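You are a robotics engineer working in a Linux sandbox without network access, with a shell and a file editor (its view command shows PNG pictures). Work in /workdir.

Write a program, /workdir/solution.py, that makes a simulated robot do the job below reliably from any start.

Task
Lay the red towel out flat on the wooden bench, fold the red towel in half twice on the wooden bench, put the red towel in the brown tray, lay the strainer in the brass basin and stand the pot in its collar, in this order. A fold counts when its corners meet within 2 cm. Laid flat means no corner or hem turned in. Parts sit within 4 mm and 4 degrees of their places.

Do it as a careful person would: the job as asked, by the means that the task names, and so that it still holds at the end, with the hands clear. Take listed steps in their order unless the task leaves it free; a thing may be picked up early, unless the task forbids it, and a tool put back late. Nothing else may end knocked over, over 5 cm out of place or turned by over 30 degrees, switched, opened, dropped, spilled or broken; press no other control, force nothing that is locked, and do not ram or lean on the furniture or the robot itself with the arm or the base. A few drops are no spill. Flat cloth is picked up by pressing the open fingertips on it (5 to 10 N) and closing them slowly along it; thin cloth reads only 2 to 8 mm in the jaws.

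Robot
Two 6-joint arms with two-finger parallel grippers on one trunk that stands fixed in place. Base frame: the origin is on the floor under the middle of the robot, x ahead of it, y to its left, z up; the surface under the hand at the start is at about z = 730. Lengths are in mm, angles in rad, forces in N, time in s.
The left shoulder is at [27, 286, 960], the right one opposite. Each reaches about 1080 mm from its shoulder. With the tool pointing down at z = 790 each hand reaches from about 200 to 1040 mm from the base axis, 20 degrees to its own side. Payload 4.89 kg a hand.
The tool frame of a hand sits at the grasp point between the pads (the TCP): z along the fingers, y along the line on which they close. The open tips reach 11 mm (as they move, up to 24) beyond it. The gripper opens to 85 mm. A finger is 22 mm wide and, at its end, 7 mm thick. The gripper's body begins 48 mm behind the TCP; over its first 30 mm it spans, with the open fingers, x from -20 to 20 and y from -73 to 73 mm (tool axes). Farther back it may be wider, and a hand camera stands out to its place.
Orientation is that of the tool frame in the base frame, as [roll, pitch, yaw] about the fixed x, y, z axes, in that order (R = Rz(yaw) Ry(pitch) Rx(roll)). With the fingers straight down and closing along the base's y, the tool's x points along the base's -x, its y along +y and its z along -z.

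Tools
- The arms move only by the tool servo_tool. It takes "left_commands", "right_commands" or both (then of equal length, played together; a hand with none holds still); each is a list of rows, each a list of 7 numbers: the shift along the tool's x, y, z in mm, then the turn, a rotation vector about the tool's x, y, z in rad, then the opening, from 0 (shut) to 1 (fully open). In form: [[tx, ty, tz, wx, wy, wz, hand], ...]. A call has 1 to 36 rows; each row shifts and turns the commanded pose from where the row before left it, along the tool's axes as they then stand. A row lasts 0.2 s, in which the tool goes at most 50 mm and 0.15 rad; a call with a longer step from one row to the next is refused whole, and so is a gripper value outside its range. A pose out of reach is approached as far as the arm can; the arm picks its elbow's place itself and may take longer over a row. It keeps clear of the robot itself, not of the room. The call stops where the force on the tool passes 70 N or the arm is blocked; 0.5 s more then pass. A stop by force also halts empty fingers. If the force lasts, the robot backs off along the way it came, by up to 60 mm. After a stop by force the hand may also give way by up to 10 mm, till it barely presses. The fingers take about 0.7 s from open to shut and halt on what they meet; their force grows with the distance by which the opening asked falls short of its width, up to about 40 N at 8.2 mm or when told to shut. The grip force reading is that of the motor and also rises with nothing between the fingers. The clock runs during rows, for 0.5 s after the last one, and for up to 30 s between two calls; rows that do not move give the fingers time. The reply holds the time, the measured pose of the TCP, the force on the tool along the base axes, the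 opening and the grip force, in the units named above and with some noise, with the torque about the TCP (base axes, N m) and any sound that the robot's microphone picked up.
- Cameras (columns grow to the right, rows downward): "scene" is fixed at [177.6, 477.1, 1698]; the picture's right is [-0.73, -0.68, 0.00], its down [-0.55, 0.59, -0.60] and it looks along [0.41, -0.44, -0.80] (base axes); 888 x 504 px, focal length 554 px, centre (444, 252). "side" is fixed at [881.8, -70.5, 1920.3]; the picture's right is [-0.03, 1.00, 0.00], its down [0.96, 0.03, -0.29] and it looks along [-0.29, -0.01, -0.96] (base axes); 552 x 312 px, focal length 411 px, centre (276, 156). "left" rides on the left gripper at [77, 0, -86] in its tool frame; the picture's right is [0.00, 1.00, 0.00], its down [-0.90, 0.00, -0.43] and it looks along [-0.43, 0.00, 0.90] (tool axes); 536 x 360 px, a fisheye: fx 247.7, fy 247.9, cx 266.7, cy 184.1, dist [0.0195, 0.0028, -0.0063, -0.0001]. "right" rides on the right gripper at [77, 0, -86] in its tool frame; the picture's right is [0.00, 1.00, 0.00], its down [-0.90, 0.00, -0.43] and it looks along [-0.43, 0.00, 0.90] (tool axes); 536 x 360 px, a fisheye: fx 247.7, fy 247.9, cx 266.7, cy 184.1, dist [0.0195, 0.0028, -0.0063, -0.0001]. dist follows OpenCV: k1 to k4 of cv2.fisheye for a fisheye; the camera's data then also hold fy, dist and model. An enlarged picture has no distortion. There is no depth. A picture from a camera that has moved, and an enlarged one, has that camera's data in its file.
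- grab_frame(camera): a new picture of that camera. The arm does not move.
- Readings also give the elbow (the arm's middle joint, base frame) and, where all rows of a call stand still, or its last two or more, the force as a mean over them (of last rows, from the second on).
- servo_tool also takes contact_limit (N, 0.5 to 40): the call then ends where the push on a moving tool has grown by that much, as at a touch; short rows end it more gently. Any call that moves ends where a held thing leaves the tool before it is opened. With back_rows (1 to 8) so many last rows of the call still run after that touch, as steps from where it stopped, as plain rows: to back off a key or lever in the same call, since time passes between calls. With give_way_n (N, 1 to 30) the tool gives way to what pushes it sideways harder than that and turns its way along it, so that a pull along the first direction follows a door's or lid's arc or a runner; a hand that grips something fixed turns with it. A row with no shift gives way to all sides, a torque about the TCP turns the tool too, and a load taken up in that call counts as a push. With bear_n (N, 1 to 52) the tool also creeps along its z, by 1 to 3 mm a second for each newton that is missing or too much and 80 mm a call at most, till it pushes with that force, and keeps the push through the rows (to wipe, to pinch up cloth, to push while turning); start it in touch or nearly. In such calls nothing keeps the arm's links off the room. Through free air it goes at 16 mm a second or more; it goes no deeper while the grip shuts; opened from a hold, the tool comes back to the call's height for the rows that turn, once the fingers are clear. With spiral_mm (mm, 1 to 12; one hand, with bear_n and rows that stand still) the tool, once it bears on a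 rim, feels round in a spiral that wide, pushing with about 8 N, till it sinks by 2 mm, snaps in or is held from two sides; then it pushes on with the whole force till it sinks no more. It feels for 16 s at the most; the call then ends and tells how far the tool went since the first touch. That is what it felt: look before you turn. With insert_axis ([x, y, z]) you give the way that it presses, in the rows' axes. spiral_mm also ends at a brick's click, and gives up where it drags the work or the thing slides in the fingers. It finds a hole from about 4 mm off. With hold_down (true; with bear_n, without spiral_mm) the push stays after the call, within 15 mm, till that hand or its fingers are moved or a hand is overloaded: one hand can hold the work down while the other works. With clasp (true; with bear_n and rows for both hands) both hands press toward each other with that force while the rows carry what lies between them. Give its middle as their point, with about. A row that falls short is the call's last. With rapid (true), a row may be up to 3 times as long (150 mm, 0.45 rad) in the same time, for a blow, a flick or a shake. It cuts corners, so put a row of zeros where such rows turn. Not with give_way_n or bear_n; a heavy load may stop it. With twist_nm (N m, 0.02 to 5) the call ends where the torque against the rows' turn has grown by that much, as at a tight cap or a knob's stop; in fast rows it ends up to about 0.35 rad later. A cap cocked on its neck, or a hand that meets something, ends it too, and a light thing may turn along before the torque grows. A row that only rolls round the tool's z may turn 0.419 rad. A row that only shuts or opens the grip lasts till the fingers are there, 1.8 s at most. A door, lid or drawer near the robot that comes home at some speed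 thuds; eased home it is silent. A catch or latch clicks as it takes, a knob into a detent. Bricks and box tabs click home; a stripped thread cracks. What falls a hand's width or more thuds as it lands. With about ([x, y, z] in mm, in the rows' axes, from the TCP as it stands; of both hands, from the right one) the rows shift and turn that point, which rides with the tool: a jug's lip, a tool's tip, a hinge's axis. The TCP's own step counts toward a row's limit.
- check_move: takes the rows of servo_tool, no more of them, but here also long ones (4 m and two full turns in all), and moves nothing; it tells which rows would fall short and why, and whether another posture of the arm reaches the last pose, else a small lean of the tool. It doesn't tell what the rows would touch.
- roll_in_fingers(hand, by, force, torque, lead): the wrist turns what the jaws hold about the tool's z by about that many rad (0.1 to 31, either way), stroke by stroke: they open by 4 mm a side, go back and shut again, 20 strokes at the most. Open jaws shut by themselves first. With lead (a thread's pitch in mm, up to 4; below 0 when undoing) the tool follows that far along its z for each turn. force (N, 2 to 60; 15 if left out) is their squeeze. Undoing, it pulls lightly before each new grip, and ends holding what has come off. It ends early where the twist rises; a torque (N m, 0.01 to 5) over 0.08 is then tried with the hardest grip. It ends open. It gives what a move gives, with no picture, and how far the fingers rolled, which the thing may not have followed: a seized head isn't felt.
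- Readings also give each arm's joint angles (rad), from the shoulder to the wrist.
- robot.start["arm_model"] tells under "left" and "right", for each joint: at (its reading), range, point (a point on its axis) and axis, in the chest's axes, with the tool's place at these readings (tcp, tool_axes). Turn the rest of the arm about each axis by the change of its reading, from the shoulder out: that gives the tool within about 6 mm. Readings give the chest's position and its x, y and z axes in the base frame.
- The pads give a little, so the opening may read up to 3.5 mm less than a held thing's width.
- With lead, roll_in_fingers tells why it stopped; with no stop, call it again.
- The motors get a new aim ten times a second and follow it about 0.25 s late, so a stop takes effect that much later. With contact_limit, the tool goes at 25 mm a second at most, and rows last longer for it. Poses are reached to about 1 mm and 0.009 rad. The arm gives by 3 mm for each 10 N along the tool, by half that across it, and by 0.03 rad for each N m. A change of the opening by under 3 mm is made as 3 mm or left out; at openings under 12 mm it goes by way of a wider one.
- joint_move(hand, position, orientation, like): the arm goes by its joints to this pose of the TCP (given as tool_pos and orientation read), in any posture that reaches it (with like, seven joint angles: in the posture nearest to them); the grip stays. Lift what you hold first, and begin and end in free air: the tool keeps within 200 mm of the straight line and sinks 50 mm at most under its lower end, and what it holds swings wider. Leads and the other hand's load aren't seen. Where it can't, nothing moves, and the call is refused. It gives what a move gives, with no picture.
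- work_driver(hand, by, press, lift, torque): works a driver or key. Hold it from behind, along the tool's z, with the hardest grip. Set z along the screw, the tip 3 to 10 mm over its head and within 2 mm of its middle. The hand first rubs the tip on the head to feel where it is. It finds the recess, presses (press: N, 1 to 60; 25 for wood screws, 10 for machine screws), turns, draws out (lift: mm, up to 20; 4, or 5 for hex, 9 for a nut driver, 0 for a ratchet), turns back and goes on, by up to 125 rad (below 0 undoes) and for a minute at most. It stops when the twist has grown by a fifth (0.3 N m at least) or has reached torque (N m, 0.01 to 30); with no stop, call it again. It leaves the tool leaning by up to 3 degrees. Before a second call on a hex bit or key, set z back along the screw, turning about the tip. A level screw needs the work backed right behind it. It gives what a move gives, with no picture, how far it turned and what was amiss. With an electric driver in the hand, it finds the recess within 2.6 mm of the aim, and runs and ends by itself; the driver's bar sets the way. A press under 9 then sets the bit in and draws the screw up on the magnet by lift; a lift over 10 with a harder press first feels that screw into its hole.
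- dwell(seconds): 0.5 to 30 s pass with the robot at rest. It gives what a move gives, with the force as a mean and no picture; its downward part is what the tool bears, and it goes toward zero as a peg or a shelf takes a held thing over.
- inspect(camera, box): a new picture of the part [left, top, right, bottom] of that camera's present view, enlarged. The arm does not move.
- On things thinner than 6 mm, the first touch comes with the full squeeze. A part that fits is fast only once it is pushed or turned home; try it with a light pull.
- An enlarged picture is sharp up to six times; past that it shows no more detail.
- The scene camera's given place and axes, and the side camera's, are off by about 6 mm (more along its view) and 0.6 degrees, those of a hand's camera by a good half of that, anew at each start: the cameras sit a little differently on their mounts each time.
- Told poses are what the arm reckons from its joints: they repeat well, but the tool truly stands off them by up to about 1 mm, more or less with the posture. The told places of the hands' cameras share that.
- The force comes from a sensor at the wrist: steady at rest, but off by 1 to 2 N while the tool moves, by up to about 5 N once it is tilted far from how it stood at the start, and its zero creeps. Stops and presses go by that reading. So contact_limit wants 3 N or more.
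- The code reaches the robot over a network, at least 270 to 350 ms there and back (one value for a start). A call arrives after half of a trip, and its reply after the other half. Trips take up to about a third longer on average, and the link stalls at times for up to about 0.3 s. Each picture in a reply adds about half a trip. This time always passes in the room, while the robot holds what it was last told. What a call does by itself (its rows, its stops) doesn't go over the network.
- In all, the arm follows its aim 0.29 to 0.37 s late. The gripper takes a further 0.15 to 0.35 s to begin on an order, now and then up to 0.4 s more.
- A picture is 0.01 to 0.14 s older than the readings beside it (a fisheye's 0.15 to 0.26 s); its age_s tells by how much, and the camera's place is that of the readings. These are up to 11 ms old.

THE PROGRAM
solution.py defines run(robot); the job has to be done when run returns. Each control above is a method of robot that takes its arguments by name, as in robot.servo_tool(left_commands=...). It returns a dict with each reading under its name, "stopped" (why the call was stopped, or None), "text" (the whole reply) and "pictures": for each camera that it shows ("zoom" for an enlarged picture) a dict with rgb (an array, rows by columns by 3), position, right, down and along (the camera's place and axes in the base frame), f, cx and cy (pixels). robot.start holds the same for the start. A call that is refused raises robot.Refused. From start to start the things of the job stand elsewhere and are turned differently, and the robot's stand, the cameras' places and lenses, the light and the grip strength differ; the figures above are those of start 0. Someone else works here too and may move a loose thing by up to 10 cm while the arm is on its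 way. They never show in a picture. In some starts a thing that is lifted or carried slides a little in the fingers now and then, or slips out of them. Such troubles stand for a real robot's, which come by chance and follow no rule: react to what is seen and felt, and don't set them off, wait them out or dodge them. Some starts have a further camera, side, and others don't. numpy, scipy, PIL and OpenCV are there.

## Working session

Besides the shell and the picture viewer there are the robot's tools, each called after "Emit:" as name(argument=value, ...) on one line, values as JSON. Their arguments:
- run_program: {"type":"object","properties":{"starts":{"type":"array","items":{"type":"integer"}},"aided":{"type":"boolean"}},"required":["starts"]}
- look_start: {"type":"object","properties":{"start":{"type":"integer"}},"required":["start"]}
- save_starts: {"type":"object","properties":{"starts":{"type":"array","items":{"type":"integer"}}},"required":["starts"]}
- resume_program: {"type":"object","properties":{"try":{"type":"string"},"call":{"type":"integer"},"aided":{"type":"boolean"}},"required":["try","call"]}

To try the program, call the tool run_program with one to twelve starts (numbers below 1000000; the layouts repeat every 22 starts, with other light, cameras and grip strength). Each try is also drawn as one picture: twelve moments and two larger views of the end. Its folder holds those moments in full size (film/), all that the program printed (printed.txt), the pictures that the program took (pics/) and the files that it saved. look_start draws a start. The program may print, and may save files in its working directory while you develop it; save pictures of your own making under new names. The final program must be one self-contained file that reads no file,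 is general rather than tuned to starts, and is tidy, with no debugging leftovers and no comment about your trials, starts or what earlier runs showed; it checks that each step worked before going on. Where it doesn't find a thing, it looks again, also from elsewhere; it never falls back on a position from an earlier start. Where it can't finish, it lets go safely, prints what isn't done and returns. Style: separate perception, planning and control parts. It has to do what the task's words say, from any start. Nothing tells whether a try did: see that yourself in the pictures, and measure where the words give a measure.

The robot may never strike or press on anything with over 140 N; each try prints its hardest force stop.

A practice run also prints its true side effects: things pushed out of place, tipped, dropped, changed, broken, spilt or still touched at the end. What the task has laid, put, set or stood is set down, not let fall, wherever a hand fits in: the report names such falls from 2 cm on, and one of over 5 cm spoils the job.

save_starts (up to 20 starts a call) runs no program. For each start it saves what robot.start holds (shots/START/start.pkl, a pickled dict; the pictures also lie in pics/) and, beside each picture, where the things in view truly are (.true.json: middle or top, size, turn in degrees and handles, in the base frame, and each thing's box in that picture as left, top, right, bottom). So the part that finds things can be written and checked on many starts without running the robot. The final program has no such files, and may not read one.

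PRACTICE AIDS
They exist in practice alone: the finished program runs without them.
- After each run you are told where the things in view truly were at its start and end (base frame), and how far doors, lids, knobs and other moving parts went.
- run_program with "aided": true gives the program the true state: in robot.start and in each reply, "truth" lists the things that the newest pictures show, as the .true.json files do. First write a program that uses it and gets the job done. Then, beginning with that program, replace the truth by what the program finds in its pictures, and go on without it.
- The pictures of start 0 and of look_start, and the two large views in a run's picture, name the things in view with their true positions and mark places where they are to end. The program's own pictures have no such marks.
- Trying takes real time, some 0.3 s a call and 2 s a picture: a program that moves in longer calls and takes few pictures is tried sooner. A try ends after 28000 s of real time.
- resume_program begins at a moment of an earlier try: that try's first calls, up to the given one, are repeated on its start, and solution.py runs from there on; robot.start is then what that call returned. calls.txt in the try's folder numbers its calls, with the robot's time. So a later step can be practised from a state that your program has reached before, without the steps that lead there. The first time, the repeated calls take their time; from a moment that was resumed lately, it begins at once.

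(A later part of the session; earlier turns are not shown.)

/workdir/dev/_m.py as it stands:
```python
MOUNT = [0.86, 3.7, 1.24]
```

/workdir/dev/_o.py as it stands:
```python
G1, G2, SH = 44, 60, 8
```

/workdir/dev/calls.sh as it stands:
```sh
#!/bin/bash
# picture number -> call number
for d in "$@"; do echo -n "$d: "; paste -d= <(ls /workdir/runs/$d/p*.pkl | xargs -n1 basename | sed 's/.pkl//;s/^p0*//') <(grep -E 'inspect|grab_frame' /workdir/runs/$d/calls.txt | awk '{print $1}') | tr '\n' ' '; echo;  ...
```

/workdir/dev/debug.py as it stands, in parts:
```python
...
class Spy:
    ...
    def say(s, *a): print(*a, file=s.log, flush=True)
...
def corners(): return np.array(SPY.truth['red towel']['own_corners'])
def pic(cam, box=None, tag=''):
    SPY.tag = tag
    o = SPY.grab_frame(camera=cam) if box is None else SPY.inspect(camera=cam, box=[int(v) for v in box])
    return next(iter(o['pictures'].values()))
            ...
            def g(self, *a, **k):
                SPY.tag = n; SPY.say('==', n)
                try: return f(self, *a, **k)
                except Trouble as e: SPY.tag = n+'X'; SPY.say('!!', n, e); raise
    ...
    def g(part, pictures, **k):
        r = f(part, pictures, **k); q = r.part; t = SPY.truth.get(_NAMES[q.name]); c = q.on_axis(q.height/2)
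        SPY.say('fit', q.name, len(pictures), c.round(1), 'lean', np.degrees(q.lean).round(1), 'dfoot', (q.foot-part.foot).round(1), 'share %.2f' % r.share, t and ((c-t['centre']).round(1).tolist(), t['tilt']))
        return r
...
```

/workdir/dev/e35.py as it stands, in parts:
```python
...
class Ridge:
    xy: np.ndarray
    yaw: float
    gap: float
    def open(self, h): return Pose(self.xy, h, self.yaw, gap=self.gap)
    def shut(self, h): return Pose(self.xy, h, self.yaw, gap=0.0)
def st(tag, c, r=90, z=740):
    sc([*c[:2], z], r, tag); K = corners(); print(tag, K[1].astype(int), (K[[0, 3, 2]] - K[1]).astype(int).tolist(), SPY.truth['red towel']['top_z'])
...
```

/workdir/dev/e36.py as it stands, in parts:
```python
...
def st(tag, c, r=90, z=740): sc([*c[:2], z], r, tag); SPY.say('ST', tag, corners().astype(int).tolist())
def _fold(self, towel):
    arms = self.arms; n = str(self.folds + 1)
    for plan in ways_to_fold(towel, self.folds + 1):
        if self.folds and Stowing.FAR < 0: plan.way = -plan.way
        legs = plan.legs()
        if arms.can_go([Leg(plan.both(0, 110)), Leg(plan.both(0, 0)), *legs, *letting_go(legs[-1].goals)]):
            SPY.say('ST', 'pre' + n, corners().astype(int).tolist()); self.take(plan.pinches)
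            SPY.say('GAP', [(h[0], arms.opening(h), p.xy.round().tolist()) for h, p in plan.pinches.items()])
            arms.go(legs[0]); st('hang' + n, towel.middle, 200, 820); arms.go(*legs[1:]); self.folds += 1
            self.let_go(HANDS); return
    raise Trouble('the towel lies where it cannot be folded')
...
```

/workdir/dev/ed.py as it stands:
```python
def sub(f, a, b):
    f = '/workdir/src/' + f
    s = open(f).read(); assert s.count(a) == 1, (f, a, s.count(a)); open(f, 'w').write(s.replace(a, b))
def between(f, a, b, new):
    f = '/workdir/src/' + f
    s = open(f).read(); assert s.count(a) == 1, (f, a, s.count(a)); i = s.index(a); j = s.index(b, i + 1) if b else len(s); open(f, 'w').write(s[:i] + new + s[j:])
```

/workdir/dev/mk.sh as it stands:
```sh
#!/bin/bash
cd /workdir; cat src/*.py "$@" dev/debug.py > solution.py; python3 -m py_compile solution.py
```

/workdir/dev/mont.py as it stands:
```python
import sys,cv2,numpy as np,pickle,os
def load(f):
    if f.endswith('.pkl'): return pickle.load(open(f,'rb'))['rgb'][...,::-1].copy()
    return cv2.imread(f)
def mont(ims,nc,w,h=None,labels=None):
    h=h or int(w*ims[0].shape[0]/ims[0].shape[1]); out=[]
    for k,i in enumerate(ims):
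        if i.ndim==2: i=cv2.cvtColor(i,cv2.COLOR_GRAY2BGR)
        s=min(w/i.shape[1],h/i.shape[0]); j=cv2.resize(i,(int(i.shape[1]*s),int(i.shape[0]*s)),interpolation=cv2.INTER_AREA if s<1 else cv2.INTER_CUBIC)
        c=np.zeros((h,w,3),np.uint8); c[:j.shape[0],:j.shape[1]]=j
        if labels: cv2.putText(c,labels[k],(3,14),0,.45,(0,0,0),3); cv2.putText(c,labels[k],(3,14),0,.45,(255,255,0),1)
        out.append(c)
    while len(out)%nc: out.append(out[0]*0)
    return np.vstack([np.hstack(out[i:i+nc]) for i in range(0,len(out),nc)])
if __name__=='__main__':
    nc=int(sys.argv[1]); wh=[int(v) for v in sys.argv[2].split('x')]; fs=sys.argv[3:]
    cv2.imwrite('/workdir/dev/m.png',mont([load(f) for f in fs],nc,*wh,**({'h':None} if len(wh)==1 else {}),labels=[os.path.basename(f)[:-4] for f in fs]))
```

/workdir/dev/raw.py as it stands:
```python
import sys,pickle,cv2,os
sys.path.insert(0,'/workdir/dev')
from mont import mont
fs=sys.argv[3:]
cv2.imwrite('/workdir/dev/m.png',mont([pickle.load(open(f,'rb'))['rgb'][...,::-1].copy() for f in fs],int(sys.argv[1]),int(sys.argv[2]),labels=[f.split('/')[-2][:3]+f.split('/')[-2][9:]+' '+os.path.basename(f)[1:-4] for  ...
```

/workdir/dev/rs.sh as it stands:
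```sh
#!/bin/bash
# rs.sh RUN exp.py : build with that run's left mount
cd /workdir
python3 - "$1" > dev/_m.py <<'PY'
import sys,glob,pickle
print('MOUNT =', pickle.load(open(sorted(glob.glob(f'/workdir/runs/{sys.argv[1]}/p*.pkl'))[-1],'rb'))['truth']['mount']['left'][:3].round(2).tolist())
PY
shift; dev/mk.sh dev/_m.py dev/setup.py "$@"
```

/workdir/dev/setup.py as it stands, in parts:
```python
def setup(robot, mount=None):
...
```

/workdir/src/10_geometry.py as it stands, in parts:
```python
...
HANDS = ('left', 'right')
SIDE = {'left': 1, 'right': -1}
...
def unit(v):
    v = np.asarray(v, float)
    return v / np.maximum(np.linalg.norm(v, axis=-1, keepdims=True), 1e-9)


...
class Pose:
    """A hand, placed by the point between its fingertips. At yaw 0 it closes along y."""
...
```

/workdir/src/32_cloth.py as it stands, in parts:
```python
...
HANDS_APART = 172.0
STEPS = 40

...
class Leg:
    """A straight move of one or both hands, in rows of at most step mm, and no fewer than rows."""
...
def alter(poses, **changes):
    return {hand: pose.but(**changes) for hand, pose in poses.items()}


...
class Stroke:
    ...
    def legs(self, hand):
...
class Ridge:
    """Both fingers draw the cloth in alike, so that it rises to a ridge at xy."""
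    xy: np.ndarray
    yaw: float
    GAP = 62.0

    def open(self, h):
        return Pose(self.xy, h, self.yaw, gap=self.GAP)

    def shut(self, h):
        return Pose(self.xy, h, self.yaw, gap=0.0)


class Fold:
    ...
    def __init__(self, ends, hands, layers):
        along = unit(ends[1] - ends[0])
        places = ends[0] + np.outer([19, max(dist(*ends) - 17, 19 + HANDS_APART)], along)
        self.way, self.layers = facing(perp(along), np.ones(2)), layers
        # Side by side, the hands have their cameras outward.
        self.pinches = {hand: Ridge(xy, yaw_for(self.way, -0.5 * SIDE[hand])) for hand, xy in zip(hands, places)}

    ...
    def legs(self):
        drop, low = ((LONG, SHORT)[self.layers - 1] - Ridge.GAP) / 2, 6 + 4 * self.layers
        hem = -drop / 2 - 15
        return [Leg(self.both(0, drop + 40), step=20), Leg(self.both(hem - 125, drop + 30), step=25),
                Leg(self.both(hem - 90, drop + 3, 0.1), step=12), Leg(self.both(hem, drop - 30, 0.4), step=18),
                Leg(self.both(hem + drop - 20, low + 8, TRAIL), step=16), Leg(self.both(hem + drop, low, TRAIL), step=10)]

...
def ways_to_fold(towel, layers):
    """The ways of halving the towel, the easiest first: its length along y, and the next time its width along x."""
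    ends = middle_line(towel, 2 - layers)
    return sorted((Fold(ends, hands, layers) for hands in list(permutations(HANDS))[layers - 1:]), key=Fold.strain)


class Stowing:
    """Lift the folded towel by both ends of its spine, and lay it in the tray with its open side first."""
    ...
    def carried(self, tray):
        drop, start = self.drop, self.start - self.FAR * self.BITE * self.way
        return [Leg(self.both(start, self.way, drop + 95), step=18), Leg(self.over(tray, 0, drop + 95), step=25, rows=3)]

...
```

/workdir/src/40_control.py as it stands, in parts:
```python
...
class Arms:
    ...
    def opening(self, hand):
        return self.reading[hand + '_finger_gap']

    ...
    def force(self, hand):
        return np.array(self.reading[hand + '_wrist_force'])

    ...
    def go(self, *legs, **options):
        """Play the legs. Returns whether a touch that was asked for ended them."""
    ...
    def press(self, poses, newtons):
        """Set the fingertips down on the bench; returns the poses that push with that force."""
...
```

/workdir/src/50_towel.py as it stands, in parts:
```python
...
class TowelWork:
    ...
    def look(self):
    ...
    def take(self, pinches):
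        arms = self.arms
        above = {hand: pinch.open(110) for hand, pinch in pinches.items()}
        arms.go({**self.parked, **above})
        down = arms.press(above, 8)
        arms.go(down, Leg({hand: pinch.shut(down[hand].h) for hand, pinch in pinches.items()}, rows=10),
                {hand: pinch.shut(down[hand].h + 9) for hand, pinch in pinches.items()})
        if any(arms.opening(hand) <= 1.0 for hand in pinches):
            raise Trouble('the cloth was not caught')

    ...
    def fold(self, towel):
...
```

View /workdir/dev/m.png

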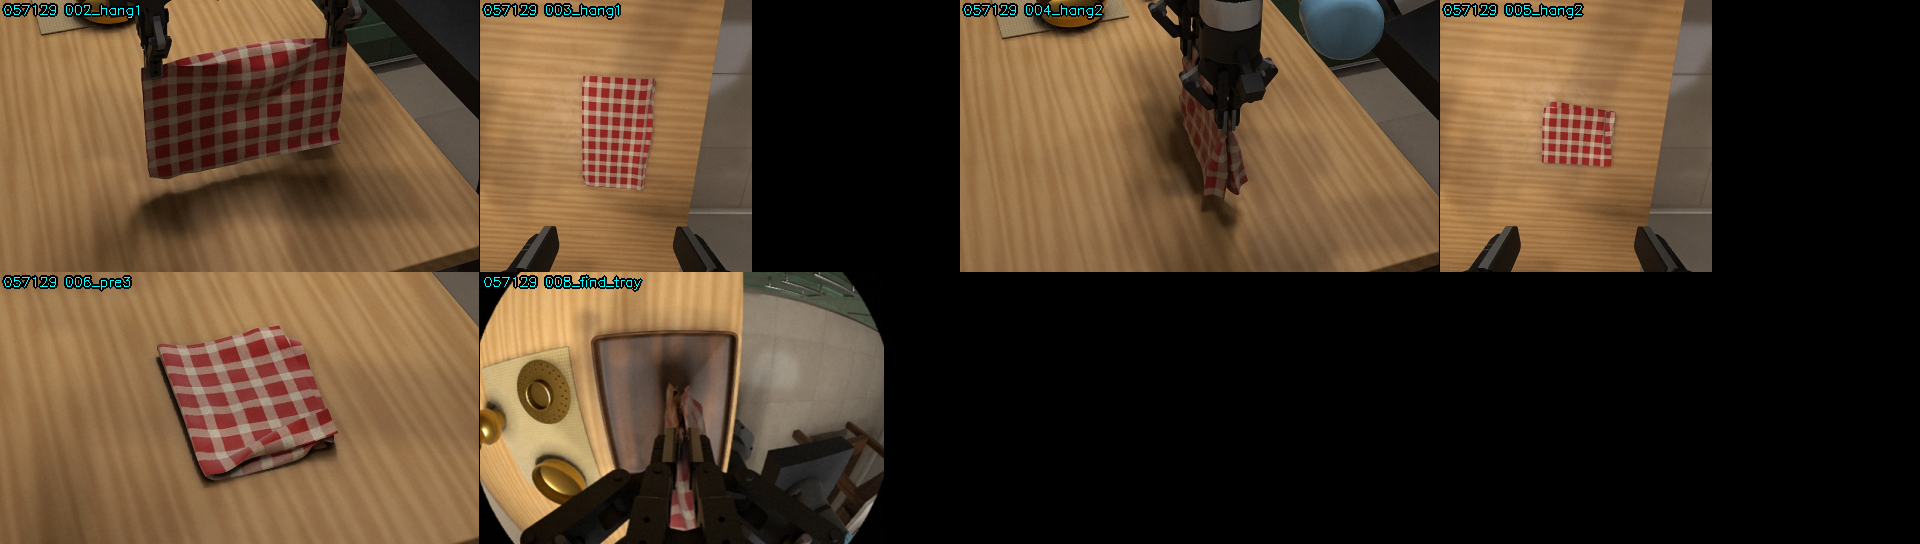

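```bash
cd /workdir && python3 - <<'E'
exec(open('dev/ed.py').read())
sub('32_cloth.py','''    GAP = 62.0

    def open(self, h):
        return Pose(self.xy, h, self.yaw, gap=self.GAP)''','''    gap: float

    def open(self, h):
        return Pose(self.xy, h, self.yaw, gap=self.gap)''')
sub('32_cloth.py','-0.5 * SIDE[hand])) for','-0.5 * SIDE[hand]), GAPS[layers - 1]) for')
sub('32_cloth.py','- Ridge.GAP)','- GAPS[self.layers - 1])')
sub('32_cloth.py','STEPS = 40','GAPS = 32.0, 32.0\nPRESS = 16\nSTEPS = 40')
sub('50_towel.py','arms.press(above, 8)','arms.press(above, PRESS)')
s=open('dev/e36.py').read()
s=s.replace("arms.go(legs[0]); st(","pic('right', None, 'took' + n); SPY.say('ST', 'took' + n, corners().astype(int).tolist()); arms.go(legs[0]); st(")
open('dev/e36.py','w').write(s)
E
cat > dev/e37.py <<'E'
def run(robot):
    w = setup(robot, MOUNT); t = w.look(); w.fold(t); w.fold(w.look()); t = w.look(); st('pre3', t.middle, 150); a = w.arms
    plan = Stowing(t); w.take(plan.pinches); pic('right', None, 'took3'); SPY.say('ST took3', corners().astype(int).tolist()); a.go(plan.carried(w.scene.tray)[0]); st('hang3', t.middle, 200, 820)
E
cat > dev/st.py <<'E'
import sys,re,numpy as np
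from itertools import combinations
for d in sys.argv[1:]:
    print(d[5:],end=' ')
    for l in open(d+'/log.txt'):
        if l.startswith('FAR'): print(l.strip(),end='')
        if l.startswith('GAP'): print('  gaps',[g[1] for g in eval(l[4:])],end='')
        if l.startswith('-- is_folded'): print('  ',re.sub(r'np\.\w+\(|array\(|[()]|np\.| |_','',l[13:].strip()),end='')
        if not l.startswith('ST '): continue
        tag=l.split()[1]; K=np.array(eval(l[l.index('[['):]))-[0,0,730]
        if tag=='pre1':
            c=K[:,:2]-K[:,:2].mean(0); idx=[np.argmax(c@s) for s in ([-1,-1],[-1,1],[1,1],[1,-1])]; print('\n flat z',K[idx,2].tolist(),end='')
        K=K[idx]
        if tag.startswith('pre'): P=K
        if tag=='pre2': print('\n f1 near',(K[0]-K[1]).tolist(),'far',(K[3]-K[2]).tolist(),end='')
        if tag in('pre3','end'): print('\n',{'pre3':'f2'}.get(tag,tag),*[k+str((K[:,i]-(K[2,i] if i<2 else 0)).tolist()) for i,k in enumerate('xyz')],'planar %.0f 3d %.0f'%tuple(max(np.linalg.norm((a-b)[:n]) for a,b in combinations(K,2)) for n in (2,3)),end='')
        if tag in('took2','took3'): print('  took',(K-P)[:,0].tolist(),end='')
        if tag.startswith('hang'): print('  hang',K[:,2].tolist(),end='')
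    print()
E
dev/rs.sh 037_start129 dev/e36.py dev/e37.py
```

```text
(no output)
```

Emit:
resume_program(try="037_start129", call=112, aided=true)

```text
start 129: the program ran to its end; ended at 510 s after 35 calls; force stops 0; side effects: gamchha is still touched; picture: runs/058_start129/film.png
truly, at the start (base frame, mm): red towel middle [622.0, 61.0, 751.0], its own corners [[717.0, 0.0, 731.0], [591.0, 72.0, 732.0], [570.0, -6.0, 731.0], [693.0, 124.0, 731.0]], 21% lying open; wooden bench top [678.0, -370.0, 730.0], turned 90.0 degrees; towel tray top [391.0, -663.0, 735.0], turned -91.0 degrees; brass basin middle [657.0, -512.0, 755.0], turned 160.0 degrees; brass strainer middle [628.0, -723.0, 744.0], turned -90.0 degrees; brass water pot middle [787.0, -681.0, 783.0], turned 135.0 degrees; brown tray middle [391.0, -663.0, 741.0], turned -91.0 degrees; reed mat middle [678.0, -635.0, 732.0], turned -90.0 degrees
truly, at the end (base frame, mm): red towel middle [576.0, 17.0, 871.0], its own corners [[543.0, -101.0, 841.0], [564.0, 31.0, 753.0], [585.0, -3.0, 743.0], [557.0, -104.0, 844.0]], 9% lying open; wooden bench top [678.0, -370.0, 730.0], turned 90.0 degrees; towel tray top [391.0, -663.0, 735.0], turned -91.0 degrees; brass basin middle [657.0, -512.0, 755.0], turned 160.0 degrees; brass strainer middle [628.0, -723.0, 744.0], turned -90.0 degrees; brass water pot middle [787.0, -681.0, 783.0], turned 135.0 degrees
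```

```bash
cd /workdir; python3 dev/st.py runs/058*; grep -B1 -A0 'g[0-9]\.[0-9] r' runs/058*/log.txt | grep '^  \[' | cut -c1-150; python3 dev/raw.py 3 600 runs/058_start129/p*{took1,took2,took3,pre3,hang3}.pkl $(ls runs/058_start129/p*hang1.pkl | head -1)
```

```text
058_start129 
 flat z [3, 20, 1, 6]  gaps [2.5, 2.5]  hang [35, 42, 36, 34]
 f1 near [-13, -24, 13] far [-5, -1, 7]  gaps [2.5, 3.6]  took [15, 6, -14, -15]  hang [45, 1, 5, 46]
 f2 x[18, -52, 0, 29] y[-84, 38, 0, -81] z[15, 1, 1, 10] planar 144 3d 144  took [-2, 0, -1, -1]  hang [112, 23, 13, 114]
  [17] t=442.6 l [700.8, 4.7, 24.5] F[-0.4, -0.1, 3.1] g31.9 r [439.6, 15.6, 24.7] F[-0.6, -0.4, 3.8] g31.9 
  [30] t=446.8 l [699.7, 5.3, 29.1] F[0.6, 0.3, -1.1] g2.5 r [439.1, 17.1, 29.6] F[-0.4, -0.2, 0.1] g2.5 
  [45] t=450.4 l [700.9, 5.6, 248.4] F[-0.3, -0.3, -1.1] g2.5 r [438.3, 17.6, 249.4] F[-0.3, -0.3, -0.3] g2.5 
  [83] t=459.1 l [704.5, 89.6, 32.8] F[0.1, -0.7, 0.4] g2.5 r [442.9, 100.8, 32.5] F[0.8, 0.0, 0.3] g2.5 
  [89] t=460.2 l [704.2, 96.1, 30.6] F[-0.5, -0.8, -0.1] g2.5 r [443.0, 107.1, 29.4] F[0.4, -0.3, 0.1] g2.5 
  [113] t=473.5 l [573.1, 86.8, 24.8] F[-0.7, -0.1, 4.4] g32.5 r [563.8, -88.6, 25.5] F[-2.0, -1.2, 7.7] g32.9 
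  [137] t=477.5 l [572.0, 86.7, 29.7] F[0.3, -1.7, -0.9] g3.6 r [563.0, -89.2, 30.3] F[-0.4, 0.7, 0.5] g2.5 
  [162] t=480.7 l [571.0, 85.9, 198.3] F[0.4, -0.9, -1.3] g3.6 r [563.0, -88.8, 198.2] F[-0.3, 0.2, -0.7] g2.5 
  [218] t=488.4 l [638.1, 83.1, 33.5] F[0.3, -1.9, -1.3] g3.6 r [628.1, -94.0, 33.9] F[-0.9, 2.2, 1.9] g2.5 
  [248] t=502.2 l [620.4, 81.3, 19.1] F[-0.7, -0.5, 7.4] g71.2 r [605.6, -92.7, 17.5] F[0.0, -0.6, 4.7] g72.8 
  [265] t=505.5 l [584.7, 85.4, 30.9] F[0.8, -1.0, 0.7] g6.1 r [570.1, -89.6, 29.6] F[-0.1, 0.1, 0.2] g5.5 
  [286] t=509.4 l [584.4, 84.9, 217.5] F[-0.1, -0.6, -0.8] g5.1 r [570.6, -90.0, 218.3] F[0.0, -0.4, 0.2] g5.5 
```

View /workdir/dev/m.png

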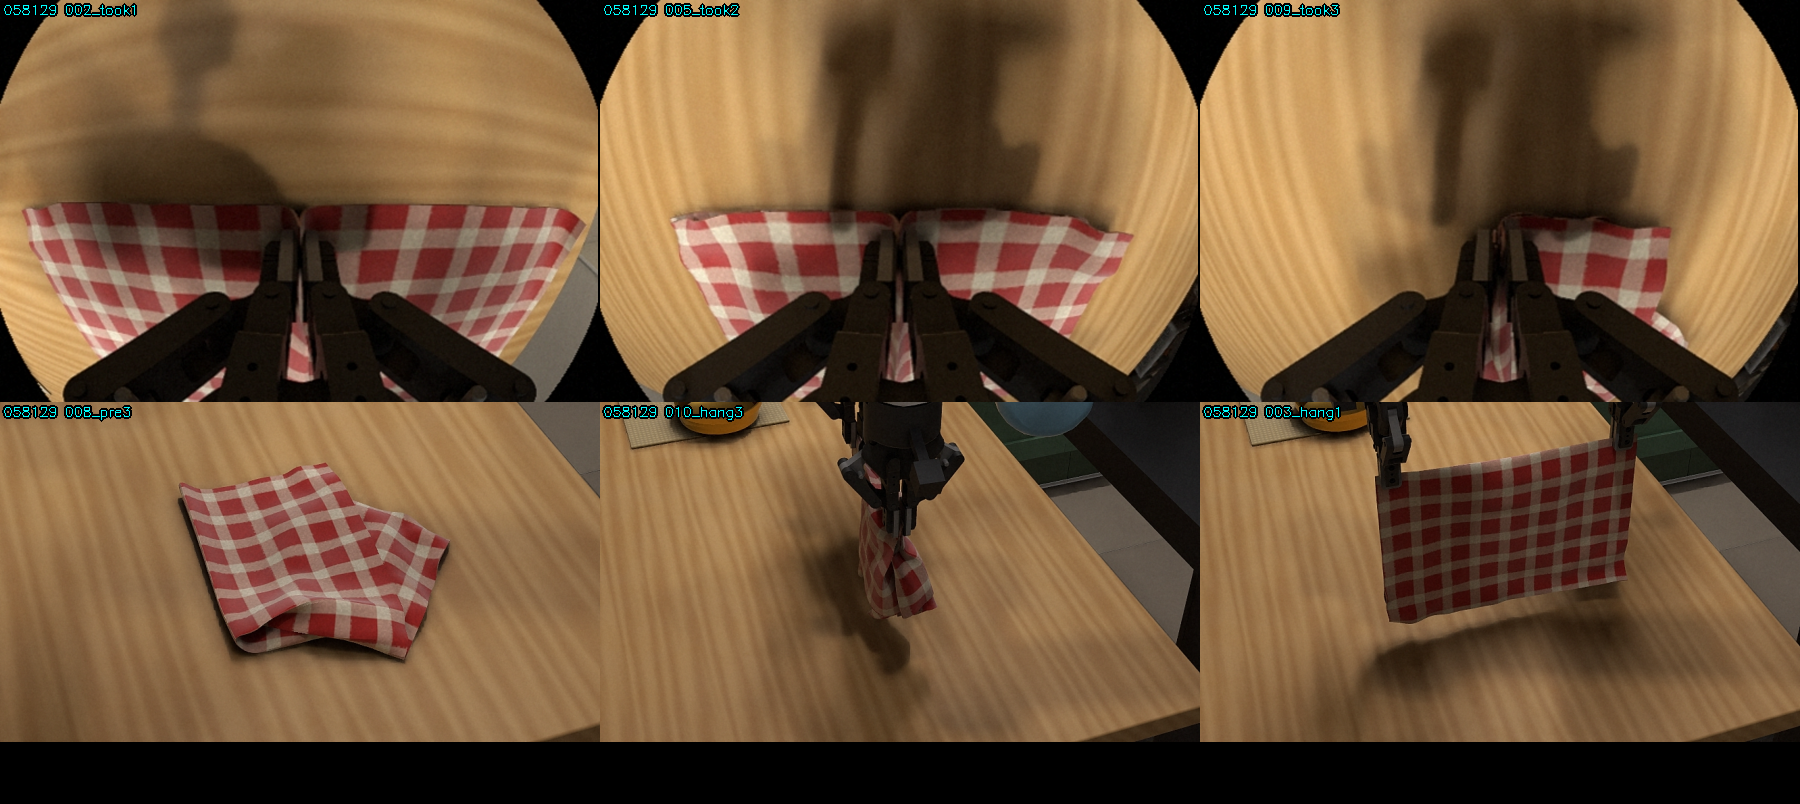

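```bash
cd /workdir && dev/calls.sh 055_start129; tail -22 runs/055_start129/calls.txt | cut -c1-70; cat > dev/e38.py <<'E'
def zoom(tag): pic('right', [207, 150, 327, 240], tag)
def run(robot):
    w = setup(robot, MOUNT); a = w.arms; t = w.look(); K0 = corners(); plan = ways_to_fold(t, 2)[0]
    along = unit(plan.pinches['left'].xy - plan.pinches['right'].xy)
    P = {h: Pose(p.xy + along * DY, 110, p.yaw, gap=G) for h, p in plan.pinches.items()}
    a.go(P); down = a.press(P, PR); shut = alter(down, gap=SHUT)
    a.go(Leg(down, rows=2), Leg(shut, rows=ROWS), Leg(shut, rows=2)); zoom('shut'); out = [[a.opening(h) for h in HANDS], [round(a.force(h)[2]) for h in HANDS], (corners() - K0)[:, 0].astype(int).tolist()]
    a.go(Leg(alter(shut, h=50), step=10)); zoom('up'); out.append((corners() - K0)[:, 0].astype(int).tolist())
    a.go(Leg(alter(shut, h=170), step=20)); zoom('hang'); print(G, SHUT, PR, DY, *out, 'hang', (900 - corners()[:, 2]).astype(int).tolist(), a.opening('right'))
E
```

```text
055_start129: 1_look=2 2_flat=4 3_took=6 4_hang=8 5_laid=10 6_laid=12 7_fold1=14 8_took=22 9_hang=30 10_laid=39 11_laid=48 12_fold2=55 =59 =64 =71 =76 =80 =87 =91 =96 =98 =100 =102 =107 =112 =113 =114 =115 =117 =118 =123 =125 =127 =130 =131 =135 =137 =139 =142 =143 
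122 454.3 s servo_tool
123 454.6 s inspect
124 458.0 s servo_tool
125 458.3 s inspect
126 464.0 s servo_tool
127 464.4 s inspect
128 467.7 s servo_tool
129 471.6 s servo_tool
130 472.0 s inspect
131 472.8 s inspect
132 476.8 s servo_tool
133 478.9 s servo_tool
134 484.5 s servo_tool
135 484.8 s inspect
136 487.5 s servo_tool
137 487.9 s inspect
138 493.2 s servo_tool
139 493.5 s inspect
140 501.7 s servo_tool
141 505.8 s servo_tool
142 506.1 s inspect
143 507.2 s inspect
```

```bash
cd /workdir && cat > dev/x.sh <<'E'
#!/bin/bash
cd /workdir; echo "$3" > dev/_o.py; dev/rs.sh $1 dev/_o.py dev/$2.py; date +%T
E
chmod +x dev/x.sh; dev/x.sh 037_start129 e38 "G,SHUT,PR,DY,ROWS=62,0,18,0,10"
```

```text
09:15:57
```

Emit:
resume_program(try="055_start129", call=130, aided=true)

```text
start 129: the program ran to its end; ended at 493 s after 13 calls; force stops 0; side effects: gamchha is still touched; picture: runs/059_start129/film.png
truly, at the start (base frame, mm): red towel middle [622.0, 61.0, 751.0], its own corners [[717.0, 0.0, 731.0], [591.0, 72.0, 732.0], [570.0, -6.0, 731.0], [693.0, 124.0, 731.0]], 21% lying open; wooden bench top [678.0, -370.0, 730.0], turned 90.0 degrees; towel tray top [391.0, -663.0, 735.0], turned -91.0 degrees; brass basin middle [657.0, -512.0, 755.0], turned 160.0 degrees; brass strainer middle [628.0, -723.0, 744.0], turned -90.0 degrees; brass water pot middle [787.0, -681.0, 783.0], turned 135.0 degrees; brown tray middle [391.0, -663.0, 741.0], turned -91.0 degrees; reed mat middle [678.0, -635.0, 732.0], turned -90.0 degrees
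truly, at the end (base frame, mm): red towel middle [567.0, 24.0, 850.0], its own corners [[544.0, -74.0, 790.0], [565.0, -63.0, 780.0], [570.0, -65.0, 775.0], [570.0, -74.0, 786.0]], 7% lying open; wooden bench top [678.0, -370.0, 730.0], turned 90.0 degrees; towel tray top [391.0, -663.0, 735.0], turned -91.0 degrees; brass basin middle [657.0, -512.0, 755.0], turned 160.0 degrees; brass strainer middle [628.0, -723.0, 744.0], turned -90.0 degrees; brass water pot middle [787.0, -681.0, 783.0], turned 135.0 degrees
62 0 18 0 [3.6, 4.0] [12, 12] [29, 28, -33, -31] [44, 44, -46, -43] hang [110, 120, 125, 114] 4.0
```

```bash
/workdir/dev/x.sh 037_start129 e38 "G,SHUT,PR,DY,ROWS=62,5,18,0,10"
```

```text
09:18:39
```

Emit:
resume_program(try="055_start129", call=130, aided=true)

```text
start 129: the program ran to its end; ended at 493 s after 13 calls; force stops 0; side effects: gamchha is still touched; picture: runs/060_start129/film.png
truly, at the start (base frame, mm): red towel middle [622.0, 61.0, 751.0], its own corners [[717.0, 0.0, 731.0], [591.0, 72.0, 732.0], [570.0, -6.0, 731.0], [693.0, 124.0, 731.0]], 21% lying open; wooden bench top [678.0, -370.0, 730.0], turned 90.0 degrees; towel tray top [391.0, -663.0, 735.0], turned -91.0 degrees; brass basin middle [657.0, -512.0, 755.0], turned 160.0 degrees; brass strainer middle [628.0, -723.0, 744.0], turned -90.0 degrees; brass water pot middle [787.0, -681.0, 783.0], turned 135.0 degrees; brown tray middle [391.0, -663.0, 741.0], turned -91.0 degrees; reed mat middle [678.0, -635.0, 732.0], turned -90.0 degrees
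truly, at the end (base frame, mm): red towel middle [569.0, 25.0, 847.0], its own corners [[549.0, -71.0, 785.0], [572.0, -63.0, 777.0], [579.0, -63.0, 769.0], [576.0, -74.0, 787.0]], 7% lying open; wooden bench top [678.0, -370.0, 730.0], turned 90.0 degrees; towel tray top [391.0, -663.0, 735.0], turned -91.0 degrees; brass basin middle [657.0, -512.0, 755.0], turned 160.0 degrees; brass strainer middle [628.0, -723.0, 744.0], turned -90.0 degrees; brass water pot middle [787.0, -681.0, 783.0], turned 135.0 degrees
62 5 18 0 [8.7, 4.8] [14, 13] [30, 29, -28, -29] [44, 43, -41, -42] hang [115, 123, 131, 113] 4.8
```

```bash
cd /workdir; python3 dev/raw.py 3 600 runs/059_start129/p00[2-9]*{shut,up,hang}.pkl runs/060_start129/p00[2-9]*{shut,up,hang}.pkl
```

```text
(no output)
```

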